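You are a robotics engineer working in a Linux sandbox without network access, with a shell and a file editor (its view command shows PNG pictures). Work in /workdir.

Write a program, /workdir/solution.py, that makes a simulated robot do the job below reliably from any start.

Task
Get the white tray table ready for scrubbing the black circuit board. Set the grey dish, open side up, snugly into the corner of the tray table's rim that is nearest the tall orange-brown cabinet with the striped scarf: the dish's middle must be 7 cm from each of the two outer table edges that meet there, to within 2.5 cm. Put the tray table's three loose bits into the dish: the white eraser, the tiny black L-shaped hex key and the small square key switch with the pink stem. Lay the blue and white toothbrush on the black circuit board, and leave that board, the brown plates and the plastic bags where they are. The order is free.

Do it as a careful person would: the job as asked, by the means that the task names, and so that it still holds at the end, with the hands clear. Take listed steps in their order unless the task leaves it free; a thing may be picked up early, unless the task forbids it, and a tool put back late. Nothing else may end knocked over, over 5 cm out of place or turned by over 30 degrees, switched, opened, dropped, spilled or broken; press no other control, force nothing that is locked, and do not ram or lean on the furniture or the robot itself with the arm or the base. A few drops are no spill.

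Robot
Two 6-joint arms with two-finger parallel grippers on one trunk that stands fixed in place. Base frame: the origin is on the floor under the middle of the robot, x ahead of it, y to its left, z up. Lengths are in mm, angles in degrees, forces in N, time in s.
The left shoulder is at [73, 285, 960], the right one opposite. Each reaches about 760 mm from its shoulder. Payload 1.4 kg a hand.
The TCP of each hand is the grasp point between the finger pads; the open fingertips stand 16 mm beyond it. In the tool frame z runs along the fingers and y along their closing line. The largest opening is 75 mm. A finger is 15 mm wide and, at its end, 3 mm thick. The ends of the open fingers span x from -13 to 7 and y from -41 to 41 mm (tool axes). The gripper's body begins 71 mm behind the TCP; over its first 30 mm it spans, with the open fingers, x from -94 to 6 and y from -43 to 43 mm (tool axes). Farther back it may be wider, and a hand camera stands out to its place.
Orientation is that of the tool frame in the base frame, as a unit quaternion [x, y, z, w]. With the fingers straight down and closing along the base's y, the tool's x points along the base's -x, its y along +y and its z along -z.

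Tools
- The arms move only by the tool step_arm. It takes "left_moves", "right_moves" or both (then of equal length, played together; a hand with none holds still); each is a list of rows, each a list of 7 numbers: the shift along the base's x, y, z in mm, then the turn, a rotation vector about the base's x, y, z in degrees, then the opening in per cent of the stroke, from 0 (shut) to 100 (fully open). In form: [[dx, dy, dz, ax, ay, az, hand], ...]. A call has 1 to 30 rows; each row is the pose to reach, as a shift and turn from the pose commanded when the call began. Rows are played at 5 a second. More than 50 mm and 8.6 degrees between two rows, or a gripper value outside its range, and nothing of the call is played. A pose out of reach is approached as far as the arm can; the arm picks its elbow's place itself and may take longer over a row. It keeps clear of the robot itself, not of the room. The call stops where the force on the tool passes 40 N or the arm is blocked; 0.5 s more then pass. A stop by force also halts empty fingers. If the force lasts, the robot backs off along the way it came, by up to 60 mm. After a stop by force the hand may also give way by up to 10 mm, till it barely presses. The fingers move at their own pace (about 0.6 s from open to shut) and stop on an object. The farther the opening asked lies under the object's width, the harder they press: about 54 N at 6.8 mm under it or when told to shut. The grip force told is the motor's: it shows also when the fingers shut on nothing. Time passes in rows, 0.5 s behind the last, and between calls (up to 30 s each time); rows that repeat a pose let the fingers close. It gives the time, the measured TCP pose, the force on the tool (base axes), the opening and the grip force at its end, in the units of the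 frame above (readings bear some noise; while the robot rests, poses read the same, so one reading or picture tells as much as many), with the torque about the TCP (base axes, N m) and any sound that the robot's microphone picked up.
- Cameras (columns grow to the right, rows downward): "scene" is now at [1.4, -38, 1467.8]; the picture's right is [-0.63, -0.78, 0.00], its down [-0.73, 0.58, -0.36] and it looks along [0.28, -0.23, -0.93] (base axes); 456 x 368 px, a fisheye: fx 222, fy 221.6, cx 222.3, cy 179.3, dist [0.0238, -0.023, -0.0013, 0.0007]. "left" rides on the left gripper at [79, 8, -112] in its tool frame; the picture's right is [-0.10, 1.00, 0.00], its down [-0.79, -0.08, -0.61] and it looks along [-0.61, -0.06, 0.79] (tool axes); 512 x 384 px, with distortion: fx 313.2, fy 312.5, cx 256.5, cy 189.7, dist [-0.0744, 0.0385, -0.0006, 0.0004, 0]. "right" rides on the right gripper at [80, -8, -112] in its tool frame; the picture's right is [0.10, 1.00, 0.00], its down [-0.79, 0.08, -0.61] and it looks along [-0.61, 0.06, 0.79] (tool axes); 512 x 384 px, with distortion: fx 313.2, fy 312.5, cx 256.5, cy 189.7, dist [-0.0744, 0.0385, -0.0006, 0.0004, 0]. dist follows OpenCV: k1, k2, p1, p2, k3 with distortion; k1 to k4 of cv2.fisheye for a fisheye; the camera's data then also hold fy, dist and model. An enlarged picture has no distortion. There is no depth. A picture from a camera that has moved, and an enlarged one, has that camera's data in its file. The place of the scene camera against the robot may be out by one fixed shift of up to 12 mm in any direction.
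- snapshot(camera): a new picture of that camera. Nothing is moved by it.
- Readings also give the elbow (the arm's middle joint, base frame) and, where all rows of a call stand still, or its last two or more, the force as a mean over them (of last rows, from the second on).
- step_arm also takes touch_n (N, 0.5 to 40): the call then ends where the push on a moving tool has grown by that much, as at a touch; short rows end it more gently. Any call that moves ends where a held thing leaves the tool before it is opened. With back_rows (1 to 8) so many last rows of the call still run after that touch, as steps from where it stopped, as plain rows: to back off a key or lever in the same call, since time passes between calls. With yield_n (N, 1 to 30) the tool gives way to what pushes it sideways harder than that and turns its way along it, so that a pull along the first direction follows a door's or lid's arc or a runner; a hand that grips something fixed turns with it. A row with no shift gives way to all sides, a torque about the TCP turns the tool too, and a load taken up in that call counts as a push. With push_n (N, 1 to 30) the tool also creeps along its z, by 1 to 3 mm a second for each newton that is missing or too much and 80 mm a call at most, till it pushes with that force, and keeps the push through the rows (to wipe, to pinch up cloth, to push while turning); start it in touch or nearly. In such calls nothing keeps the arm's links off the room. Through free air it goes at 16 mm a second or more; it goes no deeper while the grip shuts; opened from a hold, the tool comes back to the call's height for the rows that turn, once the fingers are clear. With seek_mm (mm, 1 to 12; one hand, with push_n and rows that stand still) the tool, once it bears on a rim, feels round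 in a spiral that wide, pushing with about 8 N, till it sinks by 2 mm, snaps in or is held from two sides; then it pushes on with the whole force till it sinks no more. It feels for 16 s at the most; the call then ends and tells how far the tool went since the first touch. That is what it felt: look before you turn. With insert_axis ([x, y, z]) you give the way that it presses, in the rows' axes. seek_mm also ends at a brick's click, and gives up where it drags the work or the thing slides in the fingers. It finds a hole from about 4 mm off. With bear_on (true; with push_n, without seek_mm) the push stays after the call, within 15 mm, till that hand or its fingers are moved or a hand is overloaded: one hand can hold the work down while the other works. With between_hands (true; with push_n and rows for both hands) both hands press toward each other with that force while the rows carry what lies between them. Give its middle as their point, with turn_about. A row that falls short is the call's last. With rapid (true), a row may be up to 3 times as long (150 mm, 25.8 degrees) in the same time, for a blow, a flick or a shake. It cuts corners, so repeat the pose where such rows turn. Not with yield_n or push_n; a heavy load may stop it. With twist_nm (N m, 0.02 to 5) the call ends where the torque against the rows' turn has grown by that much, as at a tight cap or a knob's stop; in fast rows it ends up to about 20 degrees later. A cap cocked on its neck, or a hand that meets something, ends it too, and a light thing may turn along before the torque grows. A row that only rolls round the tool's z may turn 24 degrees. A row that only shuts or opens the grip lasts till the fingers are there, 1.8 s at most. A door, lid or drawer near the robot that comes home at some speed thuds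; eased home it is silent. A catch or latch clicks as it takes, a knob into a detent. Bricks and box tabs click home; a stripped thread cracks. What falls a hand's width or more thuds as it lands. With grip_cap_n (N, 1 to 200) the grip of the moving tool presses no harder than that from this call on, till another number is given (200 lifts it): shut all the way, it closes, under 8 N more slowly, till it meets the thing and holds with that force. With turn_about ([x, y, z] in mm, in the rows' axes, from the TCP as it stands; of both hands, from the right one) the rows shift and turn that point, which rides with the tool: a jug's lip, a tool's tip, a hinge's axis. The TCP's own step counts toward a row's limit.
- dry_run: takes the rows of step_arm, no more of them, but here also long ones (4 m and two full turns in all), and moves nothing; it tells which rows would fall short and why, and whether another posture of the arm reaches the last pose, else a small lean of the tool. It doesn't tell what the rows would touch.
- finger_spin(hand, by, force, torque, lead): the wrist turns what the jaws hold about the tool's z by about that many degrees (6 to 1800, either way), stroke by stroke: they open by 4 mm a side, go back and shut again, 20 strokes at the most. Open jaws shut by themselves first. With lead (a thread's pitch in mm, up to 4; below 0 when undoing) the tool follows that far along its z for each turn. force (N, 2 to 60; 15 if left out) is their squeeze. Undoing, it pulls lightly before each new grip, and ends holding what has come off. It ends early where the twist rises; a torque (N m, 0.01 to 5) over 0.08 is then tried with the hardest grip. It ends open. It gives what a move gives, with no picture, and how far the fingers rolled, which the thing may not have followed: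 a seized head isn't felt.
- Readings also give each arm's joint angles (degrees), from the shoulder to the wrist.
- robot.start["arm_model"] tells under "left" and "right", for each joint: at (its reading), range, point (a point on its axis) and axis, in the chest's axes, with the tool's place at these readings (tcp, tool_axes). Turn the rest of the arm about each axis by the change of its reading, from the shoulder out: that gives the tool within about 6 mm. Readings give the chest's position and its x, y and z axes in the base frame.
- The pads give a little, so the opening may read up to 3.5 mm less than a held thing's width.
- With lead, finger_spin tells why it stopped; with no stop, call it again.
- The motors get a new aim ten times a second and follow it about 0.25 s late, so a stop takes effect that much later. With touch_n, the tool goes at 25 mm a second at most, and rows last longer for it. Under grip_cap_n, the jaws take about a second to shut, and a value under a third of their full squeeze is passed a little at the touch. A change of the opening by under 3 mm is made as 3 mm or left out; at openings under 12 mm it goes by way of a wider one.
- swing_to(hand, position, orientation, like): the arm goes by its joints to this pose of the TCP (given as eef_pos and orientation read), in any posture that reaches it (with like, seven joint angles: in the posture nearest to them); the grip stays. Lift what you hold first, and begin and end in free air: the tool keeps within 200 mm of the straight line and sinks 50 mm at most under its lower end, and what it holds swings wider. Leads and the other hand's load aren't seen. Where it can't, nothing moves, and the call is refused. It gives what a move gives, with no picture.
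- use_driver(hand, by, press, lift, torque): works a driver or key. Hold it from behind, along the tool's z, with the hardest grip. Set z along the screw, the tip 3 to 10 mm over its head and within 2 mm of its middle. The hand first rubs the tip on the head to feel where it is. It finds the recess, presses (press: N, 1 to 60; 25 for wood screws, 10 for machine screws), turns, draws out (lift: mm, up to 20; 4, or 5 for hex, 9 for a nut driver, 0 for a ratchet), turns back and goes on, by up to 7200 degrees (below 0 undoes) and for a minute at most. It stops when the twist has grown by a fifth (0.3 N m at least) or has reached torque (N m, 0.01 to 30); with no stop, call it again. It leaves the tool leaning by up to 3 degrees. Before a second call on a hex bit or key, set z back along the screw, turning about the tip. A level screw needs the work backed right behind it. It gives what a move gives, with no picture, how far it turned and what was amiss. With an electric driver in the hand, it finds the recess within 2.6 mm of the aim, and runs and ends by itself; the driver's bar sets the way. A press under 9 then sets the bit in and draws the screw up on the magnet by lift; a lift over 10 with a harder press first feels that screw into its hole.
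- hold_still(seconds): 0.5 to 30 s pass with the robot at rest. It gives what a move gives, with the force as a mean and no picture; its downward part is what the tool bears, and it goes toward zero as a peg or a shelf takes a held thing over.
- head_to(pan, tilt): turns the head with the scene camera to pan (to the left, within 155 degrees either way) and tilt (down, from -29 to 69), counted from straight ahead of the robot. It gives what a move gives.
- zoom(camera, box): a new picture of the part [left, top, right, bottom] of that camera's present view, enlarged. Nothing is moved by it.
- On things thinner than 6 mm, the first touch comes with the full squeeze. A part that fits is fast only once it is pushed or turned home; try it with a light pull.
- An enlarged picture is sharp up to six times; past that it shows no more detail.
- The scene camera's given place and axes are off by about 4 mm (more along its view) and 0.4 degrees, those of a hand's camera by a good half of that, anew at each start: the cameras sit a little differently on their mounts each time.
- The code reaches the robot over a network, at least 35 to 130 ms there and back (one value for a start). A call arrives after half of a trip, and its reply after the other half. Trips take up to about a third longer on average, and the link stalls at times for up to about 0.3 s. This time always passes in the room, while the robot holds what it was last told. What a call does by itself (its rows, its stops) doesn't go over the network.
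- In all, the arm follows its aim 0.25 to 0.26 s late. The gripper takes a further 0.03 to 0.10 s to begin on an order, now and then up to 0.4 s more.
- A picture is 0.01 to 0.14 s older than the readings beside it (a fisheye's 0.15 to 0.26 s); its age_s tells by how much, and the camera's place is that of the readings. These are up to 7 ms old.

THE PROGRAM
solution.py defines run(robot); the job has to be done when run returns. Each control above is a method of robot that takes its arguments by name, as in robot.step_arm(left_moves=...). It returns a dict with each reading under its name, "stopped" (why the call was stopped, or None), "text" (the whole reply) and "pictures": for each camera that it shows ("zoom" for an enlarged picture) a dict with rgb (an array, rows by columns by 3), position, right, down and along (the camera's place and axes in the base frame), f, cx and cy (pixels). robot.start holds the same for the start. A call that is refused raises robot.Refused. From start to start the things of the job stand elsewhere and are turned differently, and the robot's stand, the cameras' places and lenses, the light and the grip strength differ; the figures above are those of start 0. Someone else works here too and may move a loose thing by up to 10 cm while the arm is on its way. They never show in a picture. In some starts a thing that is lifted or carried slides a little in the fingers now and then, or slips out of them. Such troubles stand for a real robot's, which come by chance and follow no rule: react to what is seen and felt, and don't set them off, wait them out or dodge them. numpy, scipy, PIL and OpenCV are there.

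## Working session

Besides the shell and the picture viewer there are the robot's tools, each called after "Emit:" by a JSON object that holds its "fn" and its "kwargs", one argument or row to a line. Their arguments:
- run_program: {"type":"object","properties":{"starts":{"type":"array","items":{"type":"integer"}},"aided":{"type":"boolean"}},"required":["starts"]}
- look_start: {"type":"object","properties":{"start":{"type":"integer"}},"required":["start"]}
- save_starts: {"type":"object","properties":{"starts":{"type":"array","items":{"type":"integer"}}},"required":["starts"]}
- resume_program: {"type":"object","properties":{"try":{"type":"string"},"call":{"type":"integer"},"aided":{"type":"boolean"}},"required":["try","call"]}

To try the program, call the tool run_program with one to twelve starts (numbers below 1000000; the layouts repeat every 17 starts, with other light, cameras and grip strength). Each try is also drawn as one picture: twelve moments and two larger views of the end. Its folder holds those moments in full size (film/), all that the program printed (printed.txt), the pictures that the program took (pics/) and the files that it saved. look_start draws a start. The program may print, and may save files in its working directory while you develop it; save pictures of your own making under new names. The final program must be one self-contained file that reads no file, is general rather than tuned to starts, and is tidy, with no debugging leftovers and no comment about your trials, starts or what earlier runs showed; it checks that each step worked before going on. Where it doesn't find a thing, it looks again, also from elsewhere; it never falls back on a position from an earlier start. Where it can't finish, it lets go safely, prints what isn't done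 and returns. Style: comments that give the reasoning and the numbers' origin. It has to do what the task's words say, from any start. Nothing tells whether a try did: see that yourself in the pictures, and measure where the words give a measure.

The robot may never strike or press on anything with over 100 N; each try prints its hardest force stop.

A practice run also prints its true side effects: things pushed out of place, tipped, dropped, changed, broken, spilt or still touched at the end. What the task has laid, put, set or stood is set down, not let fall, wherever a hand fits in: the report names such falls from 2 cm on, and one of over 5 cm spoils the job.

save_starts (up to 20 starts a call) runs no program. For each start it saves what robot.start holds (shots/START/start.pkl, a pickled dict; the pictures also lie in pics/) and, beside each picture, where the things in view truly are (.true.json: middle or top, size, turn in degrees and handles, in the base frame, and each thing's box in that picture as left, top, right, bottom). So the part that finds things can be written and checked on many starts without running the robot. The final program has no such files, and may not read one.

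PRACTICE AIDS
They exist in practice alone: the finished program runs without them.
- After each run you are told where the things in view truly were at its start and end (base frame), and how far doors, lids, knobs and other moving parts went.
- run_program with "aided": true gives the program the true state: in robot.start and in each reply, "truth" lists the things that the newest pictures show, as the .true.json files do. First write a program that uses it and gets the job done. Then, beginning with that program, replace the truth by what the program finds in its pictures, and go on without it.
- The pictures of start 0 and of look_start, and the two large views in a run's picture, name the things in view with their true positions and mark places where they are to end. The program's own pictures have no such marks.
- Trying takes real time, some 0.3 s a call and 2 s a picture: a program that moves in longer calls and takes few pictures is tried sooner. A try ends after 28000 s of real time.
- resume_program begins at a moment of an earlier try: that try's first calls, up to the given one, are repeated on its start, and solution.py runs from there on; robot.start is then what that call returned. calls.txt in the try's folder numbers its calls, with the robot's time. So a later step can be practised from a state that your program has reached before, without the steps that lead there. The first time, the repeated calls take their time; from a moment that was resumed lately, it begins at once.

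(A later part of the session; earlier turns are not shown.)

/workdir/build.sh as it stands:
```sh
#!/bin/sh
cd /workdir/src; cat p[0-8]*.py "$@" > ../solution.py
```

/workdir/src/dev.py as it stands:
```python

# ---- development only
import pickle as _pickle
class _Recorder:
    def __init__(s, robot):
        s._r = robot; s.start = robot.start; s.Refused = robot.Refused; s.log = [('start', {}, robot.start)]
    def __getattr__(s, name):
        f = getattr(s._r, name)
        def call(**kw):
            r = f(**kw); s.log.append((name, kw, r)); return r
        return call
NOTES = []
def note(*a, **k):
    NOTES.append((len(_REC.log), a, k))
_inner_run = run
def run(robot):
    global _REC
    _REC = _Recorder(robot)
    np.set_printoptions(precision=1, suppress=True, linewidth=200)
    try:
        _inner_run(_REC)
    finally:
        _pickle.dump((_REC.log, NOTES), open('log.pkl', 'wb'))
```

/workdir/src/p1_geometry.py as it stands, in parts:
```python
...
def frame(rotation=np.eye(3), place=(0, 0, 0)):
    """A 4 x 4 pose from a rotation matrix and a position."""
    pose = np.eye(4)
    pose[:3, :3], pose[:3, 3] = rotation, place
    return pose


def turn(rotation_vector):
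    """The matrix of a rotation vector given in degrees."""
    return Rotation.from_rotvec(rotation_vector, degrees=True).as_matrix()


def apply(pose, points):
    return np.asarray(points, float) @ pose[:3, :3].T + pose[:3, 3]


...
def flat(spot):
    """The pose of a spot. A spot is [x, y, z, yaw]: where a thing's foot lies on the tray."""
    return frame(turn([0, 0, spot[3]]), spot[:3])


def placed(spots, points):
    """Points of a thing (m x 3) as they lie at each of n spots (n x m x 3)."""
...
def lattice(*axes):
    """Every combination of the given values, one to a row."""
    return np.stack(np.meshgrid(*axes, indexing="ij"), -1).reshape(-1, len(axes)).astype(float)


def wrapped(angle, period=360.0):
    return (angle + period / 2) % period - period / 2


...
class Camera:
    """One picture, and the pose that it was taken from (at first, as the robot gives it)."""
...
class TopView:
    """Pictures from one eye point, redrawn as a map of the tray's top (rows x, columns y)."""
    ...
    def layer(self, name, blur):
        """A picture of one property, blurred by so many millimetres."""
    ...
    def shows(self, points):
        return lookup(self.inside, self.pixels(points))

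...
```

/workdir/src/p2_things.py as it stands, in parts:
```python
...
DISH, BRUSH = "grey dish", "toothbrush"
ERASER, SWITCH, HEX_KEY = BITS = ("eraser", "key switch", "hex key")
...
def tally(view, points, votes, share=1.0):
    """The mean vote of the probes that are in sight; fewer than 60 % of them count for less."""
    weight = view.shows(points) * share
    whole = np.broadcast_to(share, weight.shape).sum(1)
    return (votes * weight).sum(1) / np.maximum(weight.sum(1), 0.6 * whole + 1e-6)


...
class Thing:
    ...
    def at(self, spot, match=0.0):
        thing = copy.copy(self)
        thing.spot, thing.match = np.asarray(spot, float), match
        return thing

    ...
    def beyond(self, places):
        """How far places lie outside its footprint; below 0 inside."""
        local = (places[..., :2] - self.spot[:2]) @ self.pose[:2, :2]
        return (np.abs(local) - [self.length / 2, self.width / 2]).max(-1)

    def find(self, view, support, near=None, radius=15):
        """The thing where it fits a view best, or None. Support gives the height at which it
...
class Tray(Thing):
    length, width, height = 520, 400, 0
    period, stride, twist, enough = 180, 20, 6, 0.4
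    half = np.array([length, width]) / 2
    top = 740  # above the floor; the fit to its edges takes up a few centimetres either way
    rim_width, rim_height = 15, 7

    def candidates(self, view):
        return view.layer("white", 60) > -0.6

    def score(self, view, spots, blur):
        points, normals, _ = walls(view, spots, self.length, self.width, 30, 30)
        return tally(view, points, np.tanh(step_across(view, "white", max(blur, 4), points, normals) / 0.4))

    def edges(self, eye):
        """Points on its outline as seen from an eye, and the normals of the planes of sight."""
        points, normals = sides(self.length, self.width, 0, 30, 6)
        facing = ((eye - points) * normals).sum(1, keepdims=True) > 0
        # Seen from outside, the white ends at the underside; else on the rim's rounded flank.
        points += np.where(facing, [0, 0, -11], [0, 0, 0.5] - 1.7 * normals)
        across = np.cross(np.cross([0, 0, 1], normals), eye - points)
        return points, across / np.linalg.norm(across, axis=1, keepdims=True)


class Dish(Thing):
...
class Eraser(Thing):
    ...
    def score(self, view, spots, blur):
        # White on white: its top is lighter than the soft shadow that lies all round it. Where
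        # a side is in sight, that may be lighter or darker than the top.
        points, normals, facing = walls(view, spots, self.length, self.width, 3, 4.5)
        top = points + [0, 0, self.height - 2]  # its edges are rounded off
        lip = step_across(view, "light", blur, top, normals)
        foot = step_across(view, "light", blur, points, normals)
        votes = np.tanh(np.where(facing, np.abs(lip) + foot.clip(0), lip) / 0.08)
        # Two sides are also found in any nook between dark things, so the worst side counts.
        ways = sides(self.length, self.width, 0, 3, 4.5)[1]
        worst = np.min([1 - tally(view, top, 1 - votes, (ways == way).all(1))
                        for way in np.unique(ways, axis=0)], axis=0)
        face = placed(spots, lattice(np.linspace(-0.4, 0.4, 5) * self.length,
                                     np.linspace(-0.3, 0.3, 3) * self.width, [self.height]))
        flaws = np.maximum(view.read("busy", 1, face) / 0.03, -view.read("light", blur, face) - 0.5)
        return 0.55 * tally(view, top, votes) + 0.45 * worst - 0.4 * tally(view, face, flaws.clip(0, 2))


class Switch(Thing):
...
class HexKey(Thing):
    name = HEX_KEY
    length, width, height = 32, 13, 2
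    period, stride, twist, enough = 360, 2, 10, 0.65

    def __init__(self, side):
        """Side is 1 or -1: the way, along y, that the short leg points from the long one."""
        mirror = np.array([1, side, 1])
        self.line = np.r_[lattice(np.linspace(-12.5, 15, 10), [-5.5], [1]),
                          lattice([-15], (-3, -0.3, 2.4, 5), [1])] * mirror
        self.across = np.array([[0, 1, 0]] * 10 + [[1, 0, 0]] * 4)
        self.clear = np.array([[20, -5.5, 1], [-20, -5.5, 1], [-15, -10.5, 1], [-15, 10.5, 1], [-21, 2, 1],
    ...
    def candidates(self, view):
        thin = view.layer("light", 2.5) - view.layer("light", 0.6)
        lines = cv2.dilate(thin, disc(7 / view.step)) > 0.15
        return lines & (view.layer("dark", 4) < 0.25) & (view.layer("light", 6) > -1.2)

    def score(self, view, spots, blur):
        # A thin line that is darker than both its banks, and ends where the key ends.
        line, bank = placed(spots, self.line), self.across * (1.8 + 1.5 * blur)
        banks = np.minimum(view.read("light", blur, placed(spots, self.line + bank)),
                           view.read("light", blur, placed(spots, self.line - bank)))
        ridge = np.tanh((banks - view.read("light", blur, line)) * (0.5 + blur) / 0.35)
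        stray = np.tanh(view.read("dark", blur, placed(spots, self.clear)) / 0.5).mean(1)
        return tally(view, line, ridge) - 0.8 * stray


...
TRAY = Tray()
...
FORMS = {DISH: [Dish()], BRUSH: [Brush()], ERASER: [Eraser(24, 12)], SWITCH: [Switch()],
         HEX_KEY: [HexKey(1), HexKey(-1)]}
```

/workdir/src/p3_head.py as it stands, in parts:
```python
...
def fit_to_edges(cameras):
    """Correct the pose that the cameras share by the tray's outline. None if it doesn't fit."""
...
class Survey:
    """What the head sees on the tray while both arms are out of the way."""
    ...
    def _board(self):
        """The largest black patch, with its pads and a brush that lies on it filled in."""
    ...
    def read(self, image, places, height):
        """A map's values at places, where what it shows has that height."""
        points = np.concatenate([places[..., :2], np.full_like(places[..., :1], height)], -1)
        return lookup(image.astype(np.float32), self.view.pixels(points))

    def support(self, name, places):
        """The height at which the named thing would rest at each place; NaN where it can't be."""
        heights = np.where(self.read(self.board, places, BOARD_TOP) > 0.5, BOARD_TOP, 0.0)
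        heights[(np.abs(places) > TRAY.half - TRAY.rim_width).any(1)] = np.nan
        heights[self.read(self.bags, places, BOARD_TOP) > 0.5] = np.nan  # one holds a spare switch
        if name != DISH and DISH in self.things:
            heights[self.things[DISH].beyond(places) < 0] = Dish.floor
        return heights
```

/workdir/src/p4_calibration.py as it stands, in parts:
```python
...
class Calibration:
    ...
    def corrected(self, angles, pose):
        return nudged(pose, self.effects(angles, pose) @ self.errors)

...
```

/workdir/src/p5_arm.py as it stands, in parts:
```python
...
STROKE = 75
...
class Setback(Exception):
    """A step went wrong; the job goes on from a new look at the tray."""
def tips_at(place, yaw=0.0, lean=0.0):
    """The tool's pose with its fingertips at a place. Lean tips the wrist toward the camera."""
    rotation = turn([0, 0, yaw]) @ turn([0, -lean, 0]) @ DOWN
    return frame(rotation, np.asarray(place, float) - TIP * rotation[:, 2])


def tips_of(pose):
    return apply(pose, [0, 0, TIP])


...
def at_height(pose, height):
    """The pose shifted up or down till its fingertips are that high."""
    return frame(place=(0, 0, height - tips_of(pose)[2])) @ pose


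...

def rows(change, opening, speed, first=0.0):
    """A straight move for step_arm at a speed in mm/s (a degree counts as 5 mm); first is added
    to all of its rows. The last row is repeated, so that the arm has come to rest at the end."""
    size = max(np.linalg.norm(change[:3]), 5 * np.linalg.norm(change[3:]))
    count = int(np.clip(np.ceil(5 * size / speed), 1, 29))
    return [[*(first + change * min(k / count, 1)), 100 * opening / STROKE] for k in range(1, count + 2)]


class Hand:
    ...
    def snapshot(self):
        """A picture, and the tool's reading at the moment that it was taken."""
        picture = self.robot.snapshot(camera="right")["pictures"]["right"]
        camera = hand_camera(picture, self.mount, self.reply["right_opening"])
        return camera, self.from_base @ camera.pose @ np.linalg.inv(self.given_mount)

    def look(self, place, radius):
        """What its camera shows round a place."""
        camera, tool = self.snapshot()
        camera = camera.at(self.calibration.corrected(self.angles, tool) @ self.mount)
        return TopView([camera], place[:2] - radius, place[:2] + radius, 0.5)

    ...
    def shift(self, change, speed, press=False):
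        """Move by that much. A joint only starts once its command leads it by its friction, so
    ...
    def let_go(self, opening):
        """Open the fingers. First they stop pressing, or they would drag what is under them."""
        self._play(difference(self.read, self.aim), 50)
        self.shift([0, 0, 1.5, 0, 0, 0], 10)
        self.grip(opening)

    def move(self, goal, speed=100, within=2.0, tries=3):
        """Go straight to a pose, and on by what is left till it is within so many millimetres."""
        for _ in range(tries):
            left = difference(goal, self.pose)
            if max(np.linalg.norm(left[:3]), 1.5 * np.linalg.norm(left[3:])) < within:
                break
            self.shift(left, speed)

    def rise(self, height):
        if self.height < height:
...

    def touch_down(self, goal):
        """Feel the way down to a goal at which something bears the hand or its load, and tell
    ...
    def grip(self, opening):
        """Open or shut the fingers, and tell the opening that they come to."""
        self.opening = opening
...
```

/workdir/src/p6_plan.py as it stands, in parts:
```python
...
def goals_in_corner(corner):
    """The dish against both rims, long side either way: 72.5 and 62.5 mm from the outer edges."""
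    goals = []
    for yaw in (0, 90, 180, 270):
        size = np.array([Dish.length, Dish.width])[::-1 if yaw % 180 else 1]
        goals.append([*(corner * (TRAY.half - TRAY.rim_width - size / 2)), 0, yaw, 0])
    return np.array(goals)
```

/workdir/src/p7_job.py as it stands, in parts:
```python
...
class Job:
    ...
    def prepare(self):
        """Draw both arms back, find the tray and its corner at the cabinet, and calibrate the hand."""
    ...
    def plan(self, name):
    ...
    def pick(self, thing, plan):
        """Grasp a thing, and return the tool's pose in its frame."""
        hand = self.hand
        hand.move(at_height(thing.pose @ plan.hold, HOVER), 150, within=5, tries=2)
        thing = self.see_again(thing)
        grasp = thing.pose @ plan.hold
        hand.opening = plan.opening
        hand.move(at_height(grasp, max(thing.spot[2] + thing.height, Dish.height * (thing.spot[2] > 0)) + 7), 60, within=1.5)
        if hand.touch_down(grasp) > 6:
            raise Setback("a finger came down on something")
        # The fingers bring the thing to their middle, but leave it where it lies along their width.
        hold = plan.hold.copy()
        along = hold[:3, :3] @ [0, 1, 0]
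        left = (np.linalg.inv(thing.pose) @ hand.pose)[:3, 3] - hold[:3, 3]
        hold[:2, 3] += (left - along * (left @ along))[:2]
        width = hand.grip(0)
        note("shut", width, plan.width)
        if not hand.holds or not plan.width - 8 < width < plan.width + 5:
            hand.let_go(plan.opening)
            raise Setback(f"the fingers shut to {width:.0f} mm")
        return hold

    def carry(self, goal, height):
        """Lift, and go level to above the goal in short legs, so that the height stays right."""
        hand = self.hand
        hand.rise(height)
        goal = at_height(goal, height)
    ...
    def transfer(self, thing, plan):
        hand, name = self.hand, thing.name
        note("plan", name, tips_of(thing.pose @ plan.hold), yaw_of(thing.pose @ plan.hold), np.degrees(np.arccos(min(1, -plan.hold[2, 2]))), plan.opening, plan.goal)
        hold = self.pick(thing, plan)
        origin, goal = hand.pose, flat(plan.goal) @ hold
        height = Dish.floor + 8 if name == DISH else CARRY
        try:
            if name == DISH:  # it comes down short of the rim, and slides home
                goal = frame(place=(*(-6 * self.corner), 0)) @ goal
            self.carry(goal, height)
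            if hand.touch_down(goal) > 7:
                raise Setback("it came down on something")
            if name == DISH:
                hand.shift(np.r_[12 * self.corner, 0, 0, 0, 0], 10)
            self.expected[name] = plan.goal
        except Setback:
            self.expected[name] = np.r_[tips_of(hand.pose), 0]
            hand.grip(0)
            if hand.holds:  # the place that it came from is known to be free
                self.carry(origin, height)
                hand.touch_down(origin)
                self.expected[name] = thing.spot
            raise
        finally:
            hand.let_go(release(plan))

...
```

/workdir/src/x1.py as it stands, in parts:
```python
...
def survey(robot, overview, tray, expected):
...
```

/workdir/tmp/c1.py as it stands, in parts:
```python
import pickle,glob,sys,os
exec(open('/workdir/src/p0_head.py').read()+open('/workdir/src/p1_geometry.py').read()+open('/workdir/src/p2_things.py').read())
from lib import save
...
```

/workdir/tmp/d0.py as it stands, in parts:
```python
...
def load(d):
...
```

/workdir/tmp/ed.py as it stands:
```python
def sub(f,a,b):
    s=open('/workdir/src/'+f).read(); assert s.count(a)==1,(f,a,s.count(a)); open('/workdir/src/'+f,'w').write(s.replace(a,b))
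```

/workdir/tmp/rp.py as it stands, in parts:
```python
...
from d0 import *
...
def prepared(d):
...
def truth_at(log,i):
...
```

View /workdir/tmp/a.png

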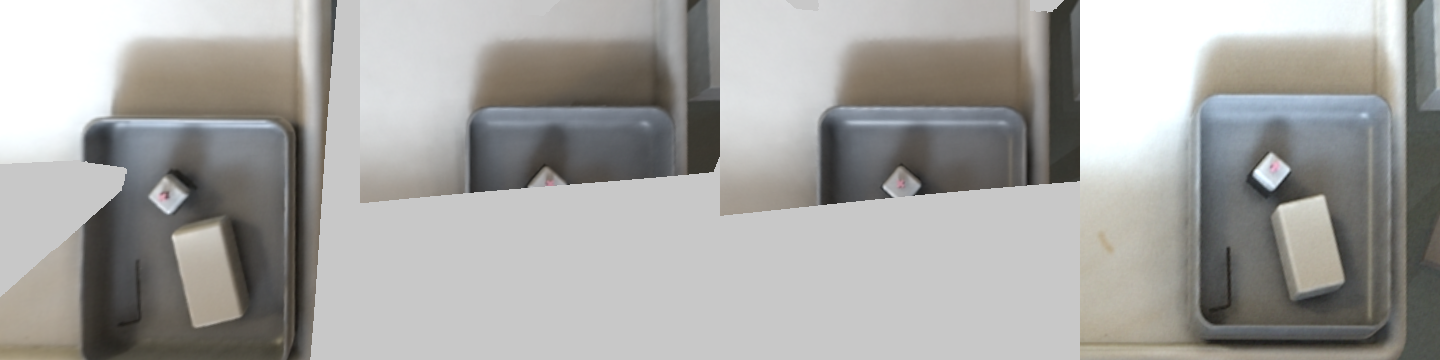

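```bash
cd /workdir/tmp && python - <<'E'
from ed import sub
sub('p2_things.py','''        ridge = np.tanh((banks - view.read("light", blur, line)) * (0.5 + blur) / 0.35)
        stray = np.tanh(view.read("dark", blur, placed(spots, self.clear)) / 0.5).mean(1)
        return tally(view, line, ridge) - 0.8 * stray
''','''        ridge = np.tanh((banks - view.read("light", blur, line)) * (0.5 + blur) / 0.25)
        stray = np.tanh(view.read("dark", blur, placed(spots, self.clear)) / 0.5).mean(1)
        # Any crack looks like the long leg, so the short one counts nearly as much.
        long, short = (tally(view, line, ridge, share) for share in self.across.T[1::-1])
        return 0.55 * long + 0.45 * short - 0.8 * stray
''')
sub('p2_things.py','''> 0.15
        return lines & (view.layer("dark", 4) < 0.25) & (view.layer("light", 6) > -1.2)''','''> 0.1
        return lines & (view.layer("dark", 4) < 0.25) & (view.layer("light", 6) > -1.7)''')
sub('p2_things.py','rim_width, rim_height = 15, 7','rim_width, rim_height = 17, 7')
sub('p6_plan.py','72.5 and 62.5 mm','74.5 and 64.5 mm')
sub('p7_job.py','''        # The fingers bring the thing to their middle, but leave it where it lies along their width.
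        hold = plan.hold.copy()
        along = hold[:3, :3] @ [0, 1, 0]
        left = (np.linalg.inv(thing.pose) @ hand.pose)[:3, 3] - hold[:3, 3]
        hold[:2, 3] += (left - along * (left @ along))[:2]
        width = hand.grip(0)
''','''        width = hand.grip(0)
''')
sub('p7_job.py','''            raise Setback(f"the fingers shut to {width:.0f} mm")
''','''            raise Setback(f"the fingers shut to {width:.0f} mm")
        # The fingers bring the thing to their middle, but leave it where it lies along their width.
        hold = plan.hold.copy()
        along = hold[:3, :3] @ [0, 1, 0]
        left = (np.linalg.inv(thing.pose) @ hand.pose)[:3, 3] - hold[:3, 3]
        hold[:2, 3] += (left - along * (left @ along))[:2]
''')
sub('p7_job.py','''                hand.shift(np.r_[12 * self.corner, 0, 0, 0, 0], 10)
''','''                hand.shift(np.r_[12 * self.corner, 0, 0, 0, 0], 10)
                for bit in filter(self.is_done, BITS):  # they have come along
                    self.expected[bit] = apply(flat(plan.goal) @ np.linalg.inv(thing.pose), self.expected[bit][:3])
''')
E
cat > mk.py <<'E'
# cache: head mosaics (cameras, truth) and hand views (camera, truth) of logged runs
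from rp import *
H=[];V=[]
for d in sys.argv[2:]:
    job,r,log,N=prepared(d); cams=[]
    for i,(n,k,rep) in enumerate(log):
        if n=='zoom' and k['camera']=='scene':
            c=Camera(rep['pictures']['zoom']); cams.append(c.at(np.linalg.inv(job.tray)@c.pose))
            if len(cams)==4:
                f=fit_to_edges(cams); cams=[]
                if i>10: H.append((d[-11:]+':%d'%i,[(c.data,c.pose) for c in f],truth_at(log,i),job.survey.bags))
        if n=='snapshot' and 'right' in rep['pictures'] and i>19:
            r.i=i; h=job.hand; h.reply=[x[2] for x in log[:i] if x[0]=='step_arm'][-1]; c,tool=h.snapshot()
            V.append((d[-11:]+':%d'%i,c.data,h.calibration.corrected(h.angles,tool)@h.mount,c.free,tips_of(h.pose),truth_at(log,i),len(H)-1))
pickle.dump((H,V),open(sys.argv[1],'wb')); print(len(H),len(V))
E
python mk.py c7.pkl ../runs/007_*
cat > g4.py <<'E'
# true and best false scores in head mosaics and hand views
from d0 import *
H,V=pickle.load(open(sys.argv[1],'rb')); names=[n for n in FORMS if n[-3:] in sys.argv[2].split(',')]
def sv(h):
    S=Survey.__new__(Survey); S.view=TopView([Camera(d).at(p) for d,p in h[1]],-TRAY.half,TRAY.half,.6); S.places=S.view.ground[...,:2]
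    S.rim=(np.abs(S.places)>TRAY.half-TRAY.rim_width).any(-1); S.board=S._board(); S.bags=h[3]; S.things={DISH:Dish().at(h[2][DISH])}; return S
def best(n,view,sup,near=None):
    out=[]
    for D in FORMS[n]:
        D=copy.copy(D); D.enough=-1; out.append(D.find(view,sup,near))
    return max(filter(None,out),key=lambda t:t.match,default=None)
res={n:dict(ht=[],hf=[],vt=[],vf=[]) for n in names}
for j,h in enumerate(H):
    S=sv(h); views=[('h',h[0],S.view,h[2])]
    for l,data,pose,free,tips,T,k in V:
        if k==j: c=Camera(data).at(pose); c.free=free; views.append(('v',l,TopView([c],tips[:2]-100,tips[:2]+100,.5),T))
    for kind,l,view,T in views:
        for n in names:
            if n not in T: continue
            sp=T[n]; far=lambda p:np.abs(p-sp[:2]).max(1)>20
            g=best(n,view,lambda p:np.where(far(p),S.support(n,p),np.nan))
            if g: res[n][kind+'f'].append((round(g.match,2),l,*g.spot[:2].astype(int).tolist()))
            if view.shows(placed(sp,lattice((-18,0,18),(-10,10),[0]))).min()>0:
                f=best(n,view,lambda p:np.where(far(p),np.nan,S.support(n,p)))
                res[n][kind+'t'].append((round(f.match,2) if f else -1,l,f and round(float(np.linalg.norm((f.spot-sp)[:2])))))
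for n in names:
    for k,v in res[n].items(): print(n,k,len(v),sorted(v,reverse=k[1]=='f')[:5])
E
time python g4.py c7.pkl key,ser,tch
```

```text
49 47
eraser ht 49 [(0.65, '007_start29:114', 1), (0.65, '007_start29:145', 1), (0.65, '007_start29:85', 2), (0.65, '007_start32:22', 0), (0.66, '007_start17:84', 1)]
eraser hf 49 [(0.56, '007_start30:183', -147, -127), (0.55, '007_start29:114', -3, -123), (0.55, '007_start23:113', -55, -96), (0.54, '007_start23:83', -57, -97), (0.53, '007_start32:175', -148, -136)]
eraser vt 15 [(0.69, '007_start21:25', 1), (0.7, '007_start29:147', 1), (0.76, '007_start17:149', 2), (0.76, '007_start23:24', 3), (0.79, '007_start17:25', 3)]
eraser vf 47 [(0.81, '007_start32:152', 1, -123), (0.79, '007_start21:55', -49, -13), (0.76, '007_start30:123', -107, 127), (0.75, '007_start29:117', -141, 125), (0.75, '007_start17:118', -144, 125)]
key switch ht 49 [(0.82, '007_start17:53', 1), (0.83, '007_start17:22', 1), (0.9, '007_start29:175', 1), (0.91, '007_start18:93', 1), (0.91, '007_start28:181', 0)]
key switch hf 49 [(0.61, '007_start29:145', -34, -134), (0.5, '007_start30:183', -237, -100), (0.48, '007_start28:181', -237, -104), (0.47, '007_start21:140', -123, -69), (0.46, '007_start17:175', -177, -110)]
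key switch vt 14 [(0.81, '007_start18:150', 1), (0.86, '007_start18:186', 2), (0.91, '007_start29:57', 2), (0.92, '007_start18:62', 2), (0.94, '007_start28:153', 1)]
key switch vf 29 [(0.59, '007_start17:149', -74, -96), (0.53, '007_start29:87', -81, -84), (0.49, '007_start29:147', -37, -137), (0.49, '007_start21:113', -28, 84), (0.48, '007_start29:25', -170, 76)]
hex key ht 49 [(0.75, '007_start18:178', 1), (0.76, '007_start18:119', 1), (0.78, '007_start18:148', 0), (0.82, '007_start23:143', 1), (0.83, '007_start21:110', 1)]
hex key hf 49 [(0.69, '007_start28:181', -186, -159), (0.63, '007_start28:151', -17, -150), (0.63, '007_start28:116', -17, -150), (0.62, '007_start32:149', -68, -110), (0.61, '007_start32:175', -150, -124)]
hex key vt 14 [(0.81, '007_start17:149', 2), (0.83, '007_start30:156', 1), (0.87, '007_start30:93', 1), (0.88, '007_start29:87', 1), (0.9, '007_start17:87', 2)]
hex key vf 47 [(0.73, '007_start32:152', -2, -110), (0.71, '007_start23:145', -74, -134), (0.69, '007_start28:153', -18, -149), (0.68, '007_start29:147', -5, -106), (0.62, '007_start30:156', -67, -80)]
real	7m5.506s
user	7m28.566s
sys	0m13.313s
```

```bash
cd /workdir/tmp && python - <<'E'
from ed import sub
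sub('p2_things.py','''        # White on white: its top is lighter than the soft shadow that lies all round it. Where
        # a side is in sight, that may be lighter or darker than the top.
''','''        # White on white: its top is lighter than the soft shadow that lies all round it. Where
        # a side is in sight, that may be lighter or darker than the top. In the dish or on the
        # board, which are darker, it has to stand out more.
''')
sub('p2_things.py','''foot.clip(0), lip) / 0.08)''','''foot.clip(0), lip) / np.where(spots[:, 2:3] > 0, 0.2, 0.08))''')
sub('p2_things.py','''-view.read("light", blur, face) - 0.5)''','''-view.read("white", blur, face) - 0.55)''')
sub('p2_things.py','360, 2, 10, 0.65','360, 2, 10, 0.73')
sub('p3_head.py','''        if name != DISH and DISH in self.things:
            heights[self.things[DISH].beyond(places) < 0] = Dish.floor
''','''        for other, thing in self.things.items():
            if other != name:
                heights[thing.beyond(places) < 0] = Dish.floor if other == DISH else np.nan
''')
E
cat > ../src/x2.py <<'E'

def _inner_run(robot):
    job = Job(robot); job.prepare(); hand = job.hand
    rng = np.random.default_rng(int(abs(robot.start["right_eef_pos"][0]) * 10))
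    for rnd, name in enumerate((SWITCH, ERASER, SWITCH, SWITCH)):
        job.look()
        T = {t['name']: t for n, k, r in robot.log for t in r.get('truth', [])}
        o = np.array(T['white tray table']['top'])
        if name in job.survey.things: thing = job.survey.things[name]
        else:
            t = T["pink stem key switch"]; thing = Switch().at(np.r_[t['centre'][:2] - o[:2], t['foot_top_z'][0] - 740, t['yaw']])
        yaw = wrapped(thing.spot[3] + (90 if name == ERASER else 0), 180 if name == ERASER else 90)
        grasp = tips_at(thing.spot[:3] + [0, 0, 2.5], yaw, 36)
        try:
            hand.move(at_height(grasp, 50), 150); hand.opening = 60 if name == ERASER else 36
            hand.move(at_height(grasp, 26), 60); hand.touch_down(grasp); w = hand.grip(0); hand.rise(40)
            dish = job.survey.things[DISH].spot
            spot = dish[:2] + [-15, 0] if rnd == 3 else [-185, -135] if name == ERASER else rng.uniform([-135, -80], [-115, -60])
            y2 = rng.uniform(-70, 70)
            hand.move(tips_at([*spot, 45], y2, -30), 100); hand.move(tips_at([*spot, 24 if rnd == 3 else 18], y2, -30), 50); hand.grip(70); hand.rise(50)
            for v in (0, 70):
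                hand.move(tips_at([*spot, 50], v), 150); hand.snapshot()
        except Setback as e: print(e)
    job.look()
E
cd ..; ./build.sh dev.py x2.py; cd tmp; (python g4.py c7.pkl ser > g4a.txt &) ; python g4.py c7.pkl key; cat g4a.txt
```

```text
hex key ht 49 [(0.75, '007_start18:178', 1), (0.76, '007_start18:119', 1), (0.78, '007_start18:148', 0), (0.82, '007_start23:143', 1), (0.83, '007_start21:110', 1)]
hex key hf 49 [(0.69, '007_start28:181', -186, -159), (0.63, '007_start28:151', -17, -150), (0.63, '007_start28:116', -17, -150), (0.62, '007_start32:149', -68, -110), (0.61, '007_start32:175', -150, -124)]
hex key vt 14 [(0.81, '007_start17:149', 2), (0.83, '007_start30:156', 1), (0.87, '007_start30:93', 1), (0.88, '007_start29:87', 1), (0.9, '007_start17:87', 2)]
hex key vf 47 [(0.73, '007_start32:152', -2, -110), (0.71, '007_start23:145', -74, -134), (0.69, '007_start28:153', -18, -149), (0.68, '007_start29:147', -5, -106), (0.62, '007_start30:156', -67, -80)]
eraser ht 49 [(0.59, '007_start29:145', 1), (0.59, '007_start29:85', 1), (0.6, '007_start29:54', 1), (0.61, '007_start29:114', 1), (0.62, '007_start32:118', 0)]
eraser hf 49 [(0.46, '007_start30:121', 23, 122), (0.44, '007_start21:22', 23, 122), (0.43, '007_start30:57', 24, 122), (0.43, '007_start23:83', 25, 121), (0.42, '007_start32:55', 23, 109)]
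eraser vt 15 [(0.68, '007_start29:147', 1), (0.69, '007_start21:25', 1), (0.73, '007_start17:149', 2), (0.76, '007_start23:24', 3), (0.76, '007_start32:152', 1)]
eraser vf 47 [(0.79, '007_start21:55', -49, -13), (0.74, '007_start18:62', -11, 36), (0.72, '007_start30:93', -161, 46), (0.72, '007_start30:60', -121, 46), (0.72, '007_start17:118', -148, 130)]
```

Emit:
{"fn": "run_program", "kwargs": {
  "starts": [34,40,47],
  "aided": true
}}

```text
start 34: the program crashed; ended at 74 s after 44 calls; force stops 0; side effects: none; picture: runs/008_start34/film.png
truly, at the start (base frame, mm): grey test dish middle [521.0, -278.0, 749.0], turned 7.0 degrees; white tray table top [550.0, -150.0, 740.0], turned 180.0 degrees; white eraser middle [360.0, -161.0, 746.0], turned 71.0 degrees; test dish top [521.0, -278.0, 744.0], turned 7.0 degrees; small hex key middle [446.0, -179.0, 742.0], turned 40.0 degrees; flux brush middle [440.0, -120.0, 748.0], turned 180.0 degrees; black circuit board middle [468.0, -37.0, 747.0], turned 180.0 degrees; flat pin box middle [368.0, -406.0, 703.0], turned 160.0 degrees; small white carton middle [472.0, -406.0, 711.0], turned -178.0 degrees; kitchen scale middle [330.0, 230.0, 749.0], turned 180.0 degrees; brown stepped plate middle [466.0, -36.0, 744.0], turned 180.0 degrees; brown stepped plate middle [466.0, -36.0, 741.0], turned 180.0 degrees; striped scarf middle [121.0, -456.0, 776.0]; coiled black cable middle [540.0, -416.0, 701.0]; kitchen scale tare button middle [275.0, 316.0, 759.0], slid to -0.0 (shut 0.0, open 2.0); black shawl middle [165.0, -488.0, 671.0]
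truly, at the end (base frame, mm): grey test dish middle [521.0, -278.0, 749.0], turned 7.0 degrees; white tray table top [550.0, -150.0, 740.0], turned 180.0 degrees; white eraser middle [360.0, -161.0, 746.0], turned 71.0 degrees; test dish top [521.0, -278.0, 744.0], turned 7.0 degrees; small hex key middle [446.0, -179.0, 742.0], turned 40.0 degrees; pink stem key switch middle [459.0, -155.0, 747.0], turned -48.0 degrees; flux brush middle [440.0, -120.0, 748.0], turned 180.0 degrees; black circuit board middle [468.0, -37.0, 747.0], turned 180.0 degrees; brown stepped plate middle [466.0, -36.0, 744.0], turned 180.0 degrees; brown stepped plate middle [466.0, -36.0, 741.0], turned 180.0 degrees; small white carton middle [472.0, -406.0, 711.0], turned -178.0 degrees; kitchen scale middle [330.0, 230.0, 749.0], turned 180.0 degrees; wide pink and cream diode strip middle [649.0, -169.0, 742.0], turned 146.0 degrees; labelled clear parts bag middle [655.0, -162.0, 743.0]; marked grey pouch middle [656.0, -145.0, 745.0], turned 167.0 degrees; narrow red and cream diode strip middle [605.0, -34.0, 742.0], turned 93.0 degrees
truly, parts that move: kitchen scale tare button slides from 0 (shut) to 2 (open) mm: -0 at the start, -0 to -0 on the way, -0 at the end
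Traceback (most recent call last):
  File "solution.py", line 1301, in run
    _inner_run(_REC)
    ~~~~~~~~~~^^^^^^
  File "solution.py", line 1323, in _inner_run
    hand.move(tips_at([*spot, 45], y2, -30), 100); hand.move(tips_at([*spot, 24 if rnd == 3 else 18], y2, -30), 50); hand.grip(70); hand.rise(50)
                                                                                                                                    ~~~~~~~~~^^^^
  File "solution.py", line 884, in rise
    self.move(at_height(self.pose, height), 50, within=4)
    ~~~~~~~~~^^^^^^^^^^^^^^^^^^^^^^^^^^^^^^^^^^^^^^^^^^^^
  File "solution.py", line 880, in move
    self.shift(left, speed)
    ~~~~~~~~~~^^^^^^^^^^^^^
  File "solution.py", line 866, in shift
    self._play(np.asarray(change, float), speed, jacobian @ (wanted - lead))
    ~~~~~~~~~~^^^^^^^^^^^^^^^^^^^^^^^^^^^^^^^^^^^^^^^^^^^^^^^^^^^^^^^^^^^^^^
  File "solution.py", line 852, in _play
    self.reply = self.robot.step_arm(right_moves=rows(in_base(change), self.opening, speed, in_base(first)))
                 ~~~~~~~~~~~~~~~~~~~^^^^^^^^^^^^^^^^^^^^^^^^^^^^^^^^^^^^^^^^^^^^^^^^^^^^^^^^^^^^^^^^^^^^^^^^
  File "solution.py", line 1290, in call
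    r = f(**kw); s.log.append((name, kw, r)); return r
Refused: row 1 steps farther than a row can; nothing moved

start 40: the program ran to its end; ended at 186 s after 120 calls; force stops 2, the hardest at 40 N; side effects: none; picture: runs/008_start40/film.png
truly, at the start (base frame, mm): grey test dish middle [510.0, -270.0, 749.0], turned -180.0 degrees; white tray table top [550.0, -150.0, 740.0], turned -180.0 degrees; white eraser middle [380.0, -175.0, 746.0], turned 103.0 degrees; test dish top [510.0, -270.0, 744.0], turned -180.0 degrees; small hex key middle [450.0, -196.0, 742.0], turned -105.0 degrees; flux brush middle [459.0, -110.0, 748.0], turned -180.0 degrees; black circuit board middle [468.0, -36.0, 747.0], turned 180.0 degrees; flat pin box middle [368.0, -406.0, 703.0], turned 160.0 degrees; striped scarf middle [121.0, -456.0, 776.0]; brown stepped plate middle [466.0, -36.0, 744.0], turned 180.0 degrees; brown stepped plate middle [466.0, -36.0, 741.0], turned 180.0 degrees; small white carton middle [472.0, -406.0, 711.0], turned -178.0 degrees; kitchen scale middle [330.0, 230.0, 749.0], turned 180.0 degrees; black shawl middle [165.0, -488.0, 671.0]; coiled black cable middle [540.0, -416.0, 701.0]; audio jack middle [607.0, 7.0, 743.0], turned 173.0 degrees
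truly, at the end (base frame, mm): grey test dish middle [527.0, -259.0, 749.0], turned 173.0 degrees; white tray table top [550.0, -150.0, 740.0], turned -180.0 degrees; white eraser middle [373.0, -287.0, 752.0], turned 41.0 degrees; test dish top [527.0, -259.0, 744.0], turned 173.0 degrees; small hex key middle [450.0, -196.0, 742.0], turned -106.0 degrees; flux brush middle [459.0, -110.0, 748.0], turned -180.0 degrees; black circuit board middle [468.0, -36.0, 747.0], turned 180.0 degrees; kitchen scale middle [330.0, 230.0, 749.0], turned 180.0 degrees; sponge middle [275.0, 450.0, 756.0]; striped scarf middle [121.0, -456.0, 776.0]; flat pin box middle [368.0, -406.0, 703.0], turned 160.0 degrees; black probe middle [526.0, 243.0, 745.0], turned -90.0 degrees; small white carton middle [472.0, -406.0, 711.0], turned -178.0 degrees; red probe middle [571.0, 243.0, 745.0], turned -91.0 degrees; black shawl middle [165.0, -488.0, 671.0]; coiled black cable middle [540.0, -416.0, 701.0]
stopped in row 1 (right hand): the force on the tool passed its limit at 40 N (the readings are from after the stop); the commanded pose is now the measured one
stopped in row 1 (right hand): the force on the tool passed its limit at 40 N (the readings are from after the stop); the commanded pose is now the measured one

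start 47: the program crashed; ended at 64 s after 36 calls; force stops 0; side effects: stock switch is still touched; picture: runs/008_start47/film.png
truly, at the start (base frame, mm): grey test dish middle [512.0, -242.0, 749.0], turned -4.0 degrees; white tray table top [550.0, -150.0, 740.0], turned 180.0 degrees; white eraser middle [364.0, -166.0, 746.0], turned 27.0 degrees; test dish top [512.0, -242.0, 744.0], turned -4.0 degrees; small hex key middle [415.0, -174.0, 742.0], turned -85.0 degrees; pink stem key switch middle [501.0, -152.0, 747.0], turned -99.0 degrees; flux brush middle [440.0, -120.0, 748.0], turned 180.0 degrees; black circuit board middle [468.0, -37.0, 747.0], turned 180.0 degrees; kitchen scale middle [330.0, 230.0, 749.0], turned 180.0 degrees; brown stepped plate middle [466.0, -36.0, 744.0], turned 180.0 degrees; brown stepped plate middle [466.0, -36.0, 741.0], turned 180.0 degrees; flat pin box middle [368.0, -406.0, 703.0], turned 160.0 degrees; striped scarf middle [121.0, -456.0, 776.0]; small white carton middle [472.0, -406.0, 711.0], turned -178.0 degrees; black probe middle [526.0, 243.0, 745.0], turned -90.0 degrees; audio jack middle [607.0, 7.0, 743.0], turned 173.0 degrees
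truly, at the end (base frame, mm): grey test dish middle [512.0, -242.0, 749.0], turned -4.0 degrees; white tray table top [550.0, -150.0, 740.0], turned 180.0 degrees; white eraser middle [364.0, -166.0, 746.0], turned 27.0 degrees; test dish top [512.0, -242.0, 744.0], turned -4.0 degrees; small hex key middle [415.0, -174.0, 742.0], turned -85.0 degrees; pink stem key switch middle [444.0, -205.0, 773.0], turned -77.0 degrees; flux brush middle [411.0, -111.0, 748.0], turned -180.0 degrees; black circuit board middle [468.0, -37.0, 747.0], turned 180.0 degrees; brown stepped plate middle [466.0, -36.0, 744.0], turned 180.0 degrees; brown stepped plate middle [466.0, -36.0, 741.0], turned 180.0 degrees; wide pink and cream diode strip middle [649.0, -169.0, 742.0], turned 146.0 degrees; labelled clear parts bag middle [655.0, -162.0, 743.0]; kitchen scale middle [330.0, 230.0, 749.0], turned 180.0 degrees; small white carton middle [472.0, -406.0, 711.0], turned -178.0 degrees; marked grey pouch middle [656.0, -145.0, 745.0], turned 167.0 degrees; narrow red and cream diode strip middle [605.0, -34.0, 742.0], turned 93.0 degrees
Traceback (most recent call last):
  File "solution.py", line 1301, in run
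    _inner_run(_REC)
    ~~~~~~~~~~^^^^^^
  File "solution.py", line 1323, in _inner_run
    hand.move(tips_at([*spot, 45], y2, -30), 100); hand.move(tips_at([*spot, 24 if rnd == 3 else 18], y2, -30), 50); hand.grip(70); hand.rise(50)
    ~~~~~~~~~^^^^^^^^^^^^^^^^^^^^^^^^^^^^^^^^^^^^
  File "solution.py", line 880, in move
    self.shift(left, speed)
    ~~~~~~~~~~^^^^^^^^^^^^^
  File "solution.py", line 866, in shift
    self._play(np.asarray(change, float), speed, jacobian @ (wanted - lead))
    ~~~~~~~~~~^^^^^^^^^^^^^^^^^^^^^^^^^^^^^^^^^^^^^^^^^^^^^^^^^^^^^^^^^^^^^^
  File "solution.py", line 852, in _play
    self.reply = self.robot.step_arm(right_moves=rows(in_base(change), self.opening, speed, in_base(first)))
                 ~~~~~~~~~~~~~~~~~~~^^^^^^^^^^^^^^^^^^^^^^^^^^^^^^^^^^^^^^^^^^^^^^^^^^^^^^^^^^^^^^^^^^^^^^^^
  File "solution.py", line 1290, in call
    r = f(**kw); s.log.append((name, kw, r)); return r
Refused: row 1 steps farther than a row can; nothing moved
```

```bash
cd /workdir/tmp && python - <<'E'
from ed import sub
sub('p5_arm.py','''def rows(change, opening, speed, first=0.0):
    """A straight move for step_arm at a speed in mm/s (a degree counts as 5 mm); first is added
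    to all of its rows. The last row is repeated, so that the arm has come to rest at the end."""
    size = max(np.linalg.norm(change[:3]), 5 * np.linalg.norm(change[3:]))
    count = int(np.clip(np.ceil(5 * size / speed), 1, 29))
    return [[*(first + change * min(k / count, 1)), 100 * opening / STROKE] for k in range(1, count + 2)]
''','''def length_of(change):
    """How long a move is, in millimetres. A degree counts as 5, much as in the limits of a row."""
    return max(np.linalg.norm(change[:3]), 5 * np.linalg.norm(change[3:]))


def rows(change, opening, speed, first=np.zeros(6)):
    """A straight move for step_arm at up to 150 mm/s, with a first change that is made as fast
    as the rows' limits then allow. The last row is repeated, so that the arm comes to rest."""
    ramp = int(np.clip(np.ceil(length_of(first) / 12), 1, 29))
    count = int(np.clip(np.ceil(5 * length_of(change) / speed), ramp, 29))
    return [[*(first * min(k / ramp, 1) + change * min(k / count, 1)), 100 * opening / STROKE]
            for k in range(1, count + 2)]
''')
E
python sv.py 008_start40:2,3,4,5; python - <<'E'
import pickle
log,N=pickle.load(open('../runs/008_start40/log.pkl','rb')); print(log[0][2]['arm_model']['right']['range'])
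E
```

```text
[[-148.0, 173.0], [-88.0, 118.0], [0.0, 0.0], [2.0, 175.0], [-88.0, 88.0], [2.0, 178.0], [-118.0, 118.0]]
```

View /workdir/tmp/a.png

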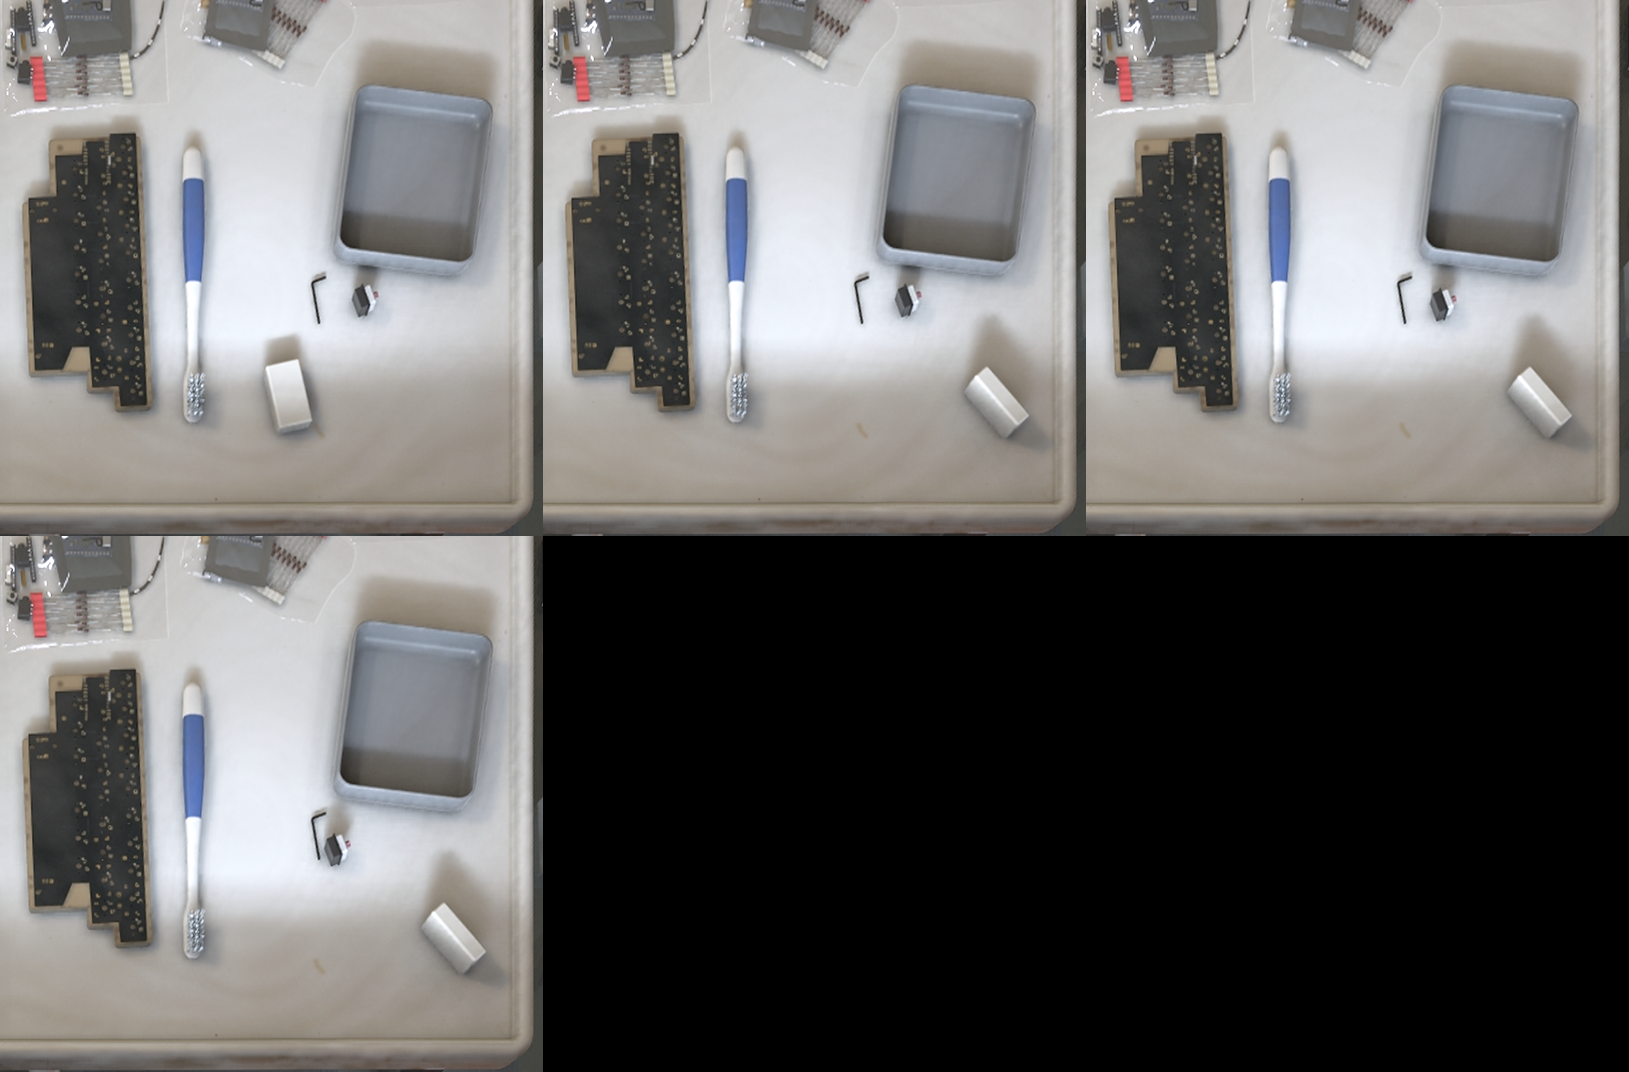

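```bash
cd /workdir && cat > src/x2.py <<'E'

def _inner_run(robot):
    job = Job(robot); job.prepare(); hand = job.hand
    rng = np.random.default_rng(int(abs(robot.start["right_eef_pos"][0]) * 10))
    for rnd, name in enumerate((SWITCH, SWITCH, SWITCH, SWITCH, SWITCH, ERASER, ERASER)):
        job.look()
        T = {t['name']: t for n, k, r in robot.log for t in r.get('truth', [])}
        o = np.array(T['white tray table']['top'])
        t = T["pink stem key switch" if name == SWITCH else "white eraser"]
        note("truth", t)
        place = np.r_[t['centre'][:2] - o[:2], max(0, t['foot_top_z'][0] - 740)]
        first = rnd in (0, 5)
        yaw = wrapped(t['yaw'], 90) if name == SWITCH else wrapped(t['yaw'] + 90, 180)
        if name == SWITCH and rnd % 2: yaw -= 90 * np.sign(yaw)
        grasp = tips_at(place + [0, 0, 1], yaw, 16 if place[0] > -60 else 0)
        try:
            hand.move(at_height(grasp, 50), 150); hand.opening = 44 if name == ERASER else 34
            hand.move(at_height(grasp, 32), 60); hand.touch_down(grasp); w = hand.grip(0); hand.rise(45)
            dish = job.survey.things[DISH].spot
            spot = dish[:2] + {3: [20, 10], 4: [-30, 15], 6: [5, -15]}[rnd] if rnd in (3, 4, 6) else [-175, -135] if name == ERASER else rng.uniform([-135, -130], [-125, -90])
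            if first:
                pose = frame(turn([0, -62, 0])) @ tips_at([0, 0, 0], 85 * np.sign(yaw)); pose = frame(place=np.r_[spot, 40] - tips_of(pose)) @ pose
                hand.move(tips_at([*spot, 55], 85 * np.sign(yaw)), 100); hand.move(at_height(pose, 50), 80); hand.move(pose, 50); hand.grip(45); hand.move(frame(place=(-35, 0, 25)) @ pose, 50)
            else:
                pose = tips_at([*spot, 4 if rnd > 2 else 0], rng.uniform(-75, 75) if name == SWITCH else 0, 16 if spot[0] > -60 else 0)
                hand.move(at_height(pose, 45), 100); hand.move(at_height(pose, 20), 50); hand.touch_down(pose); hand.let_go(w + 12); hand.rise(50)
            hand.opening = STROKE
            for v in (-30, 70):
                hand.move(tips_at([*spot, 55], v, 16 if spot[0] > -60 else 0), 150); hand.snapshot()
        except Setback as e: print(e)
    job.look()
E
./build.sh dev.py x2.py
```

```text
(no output)
```

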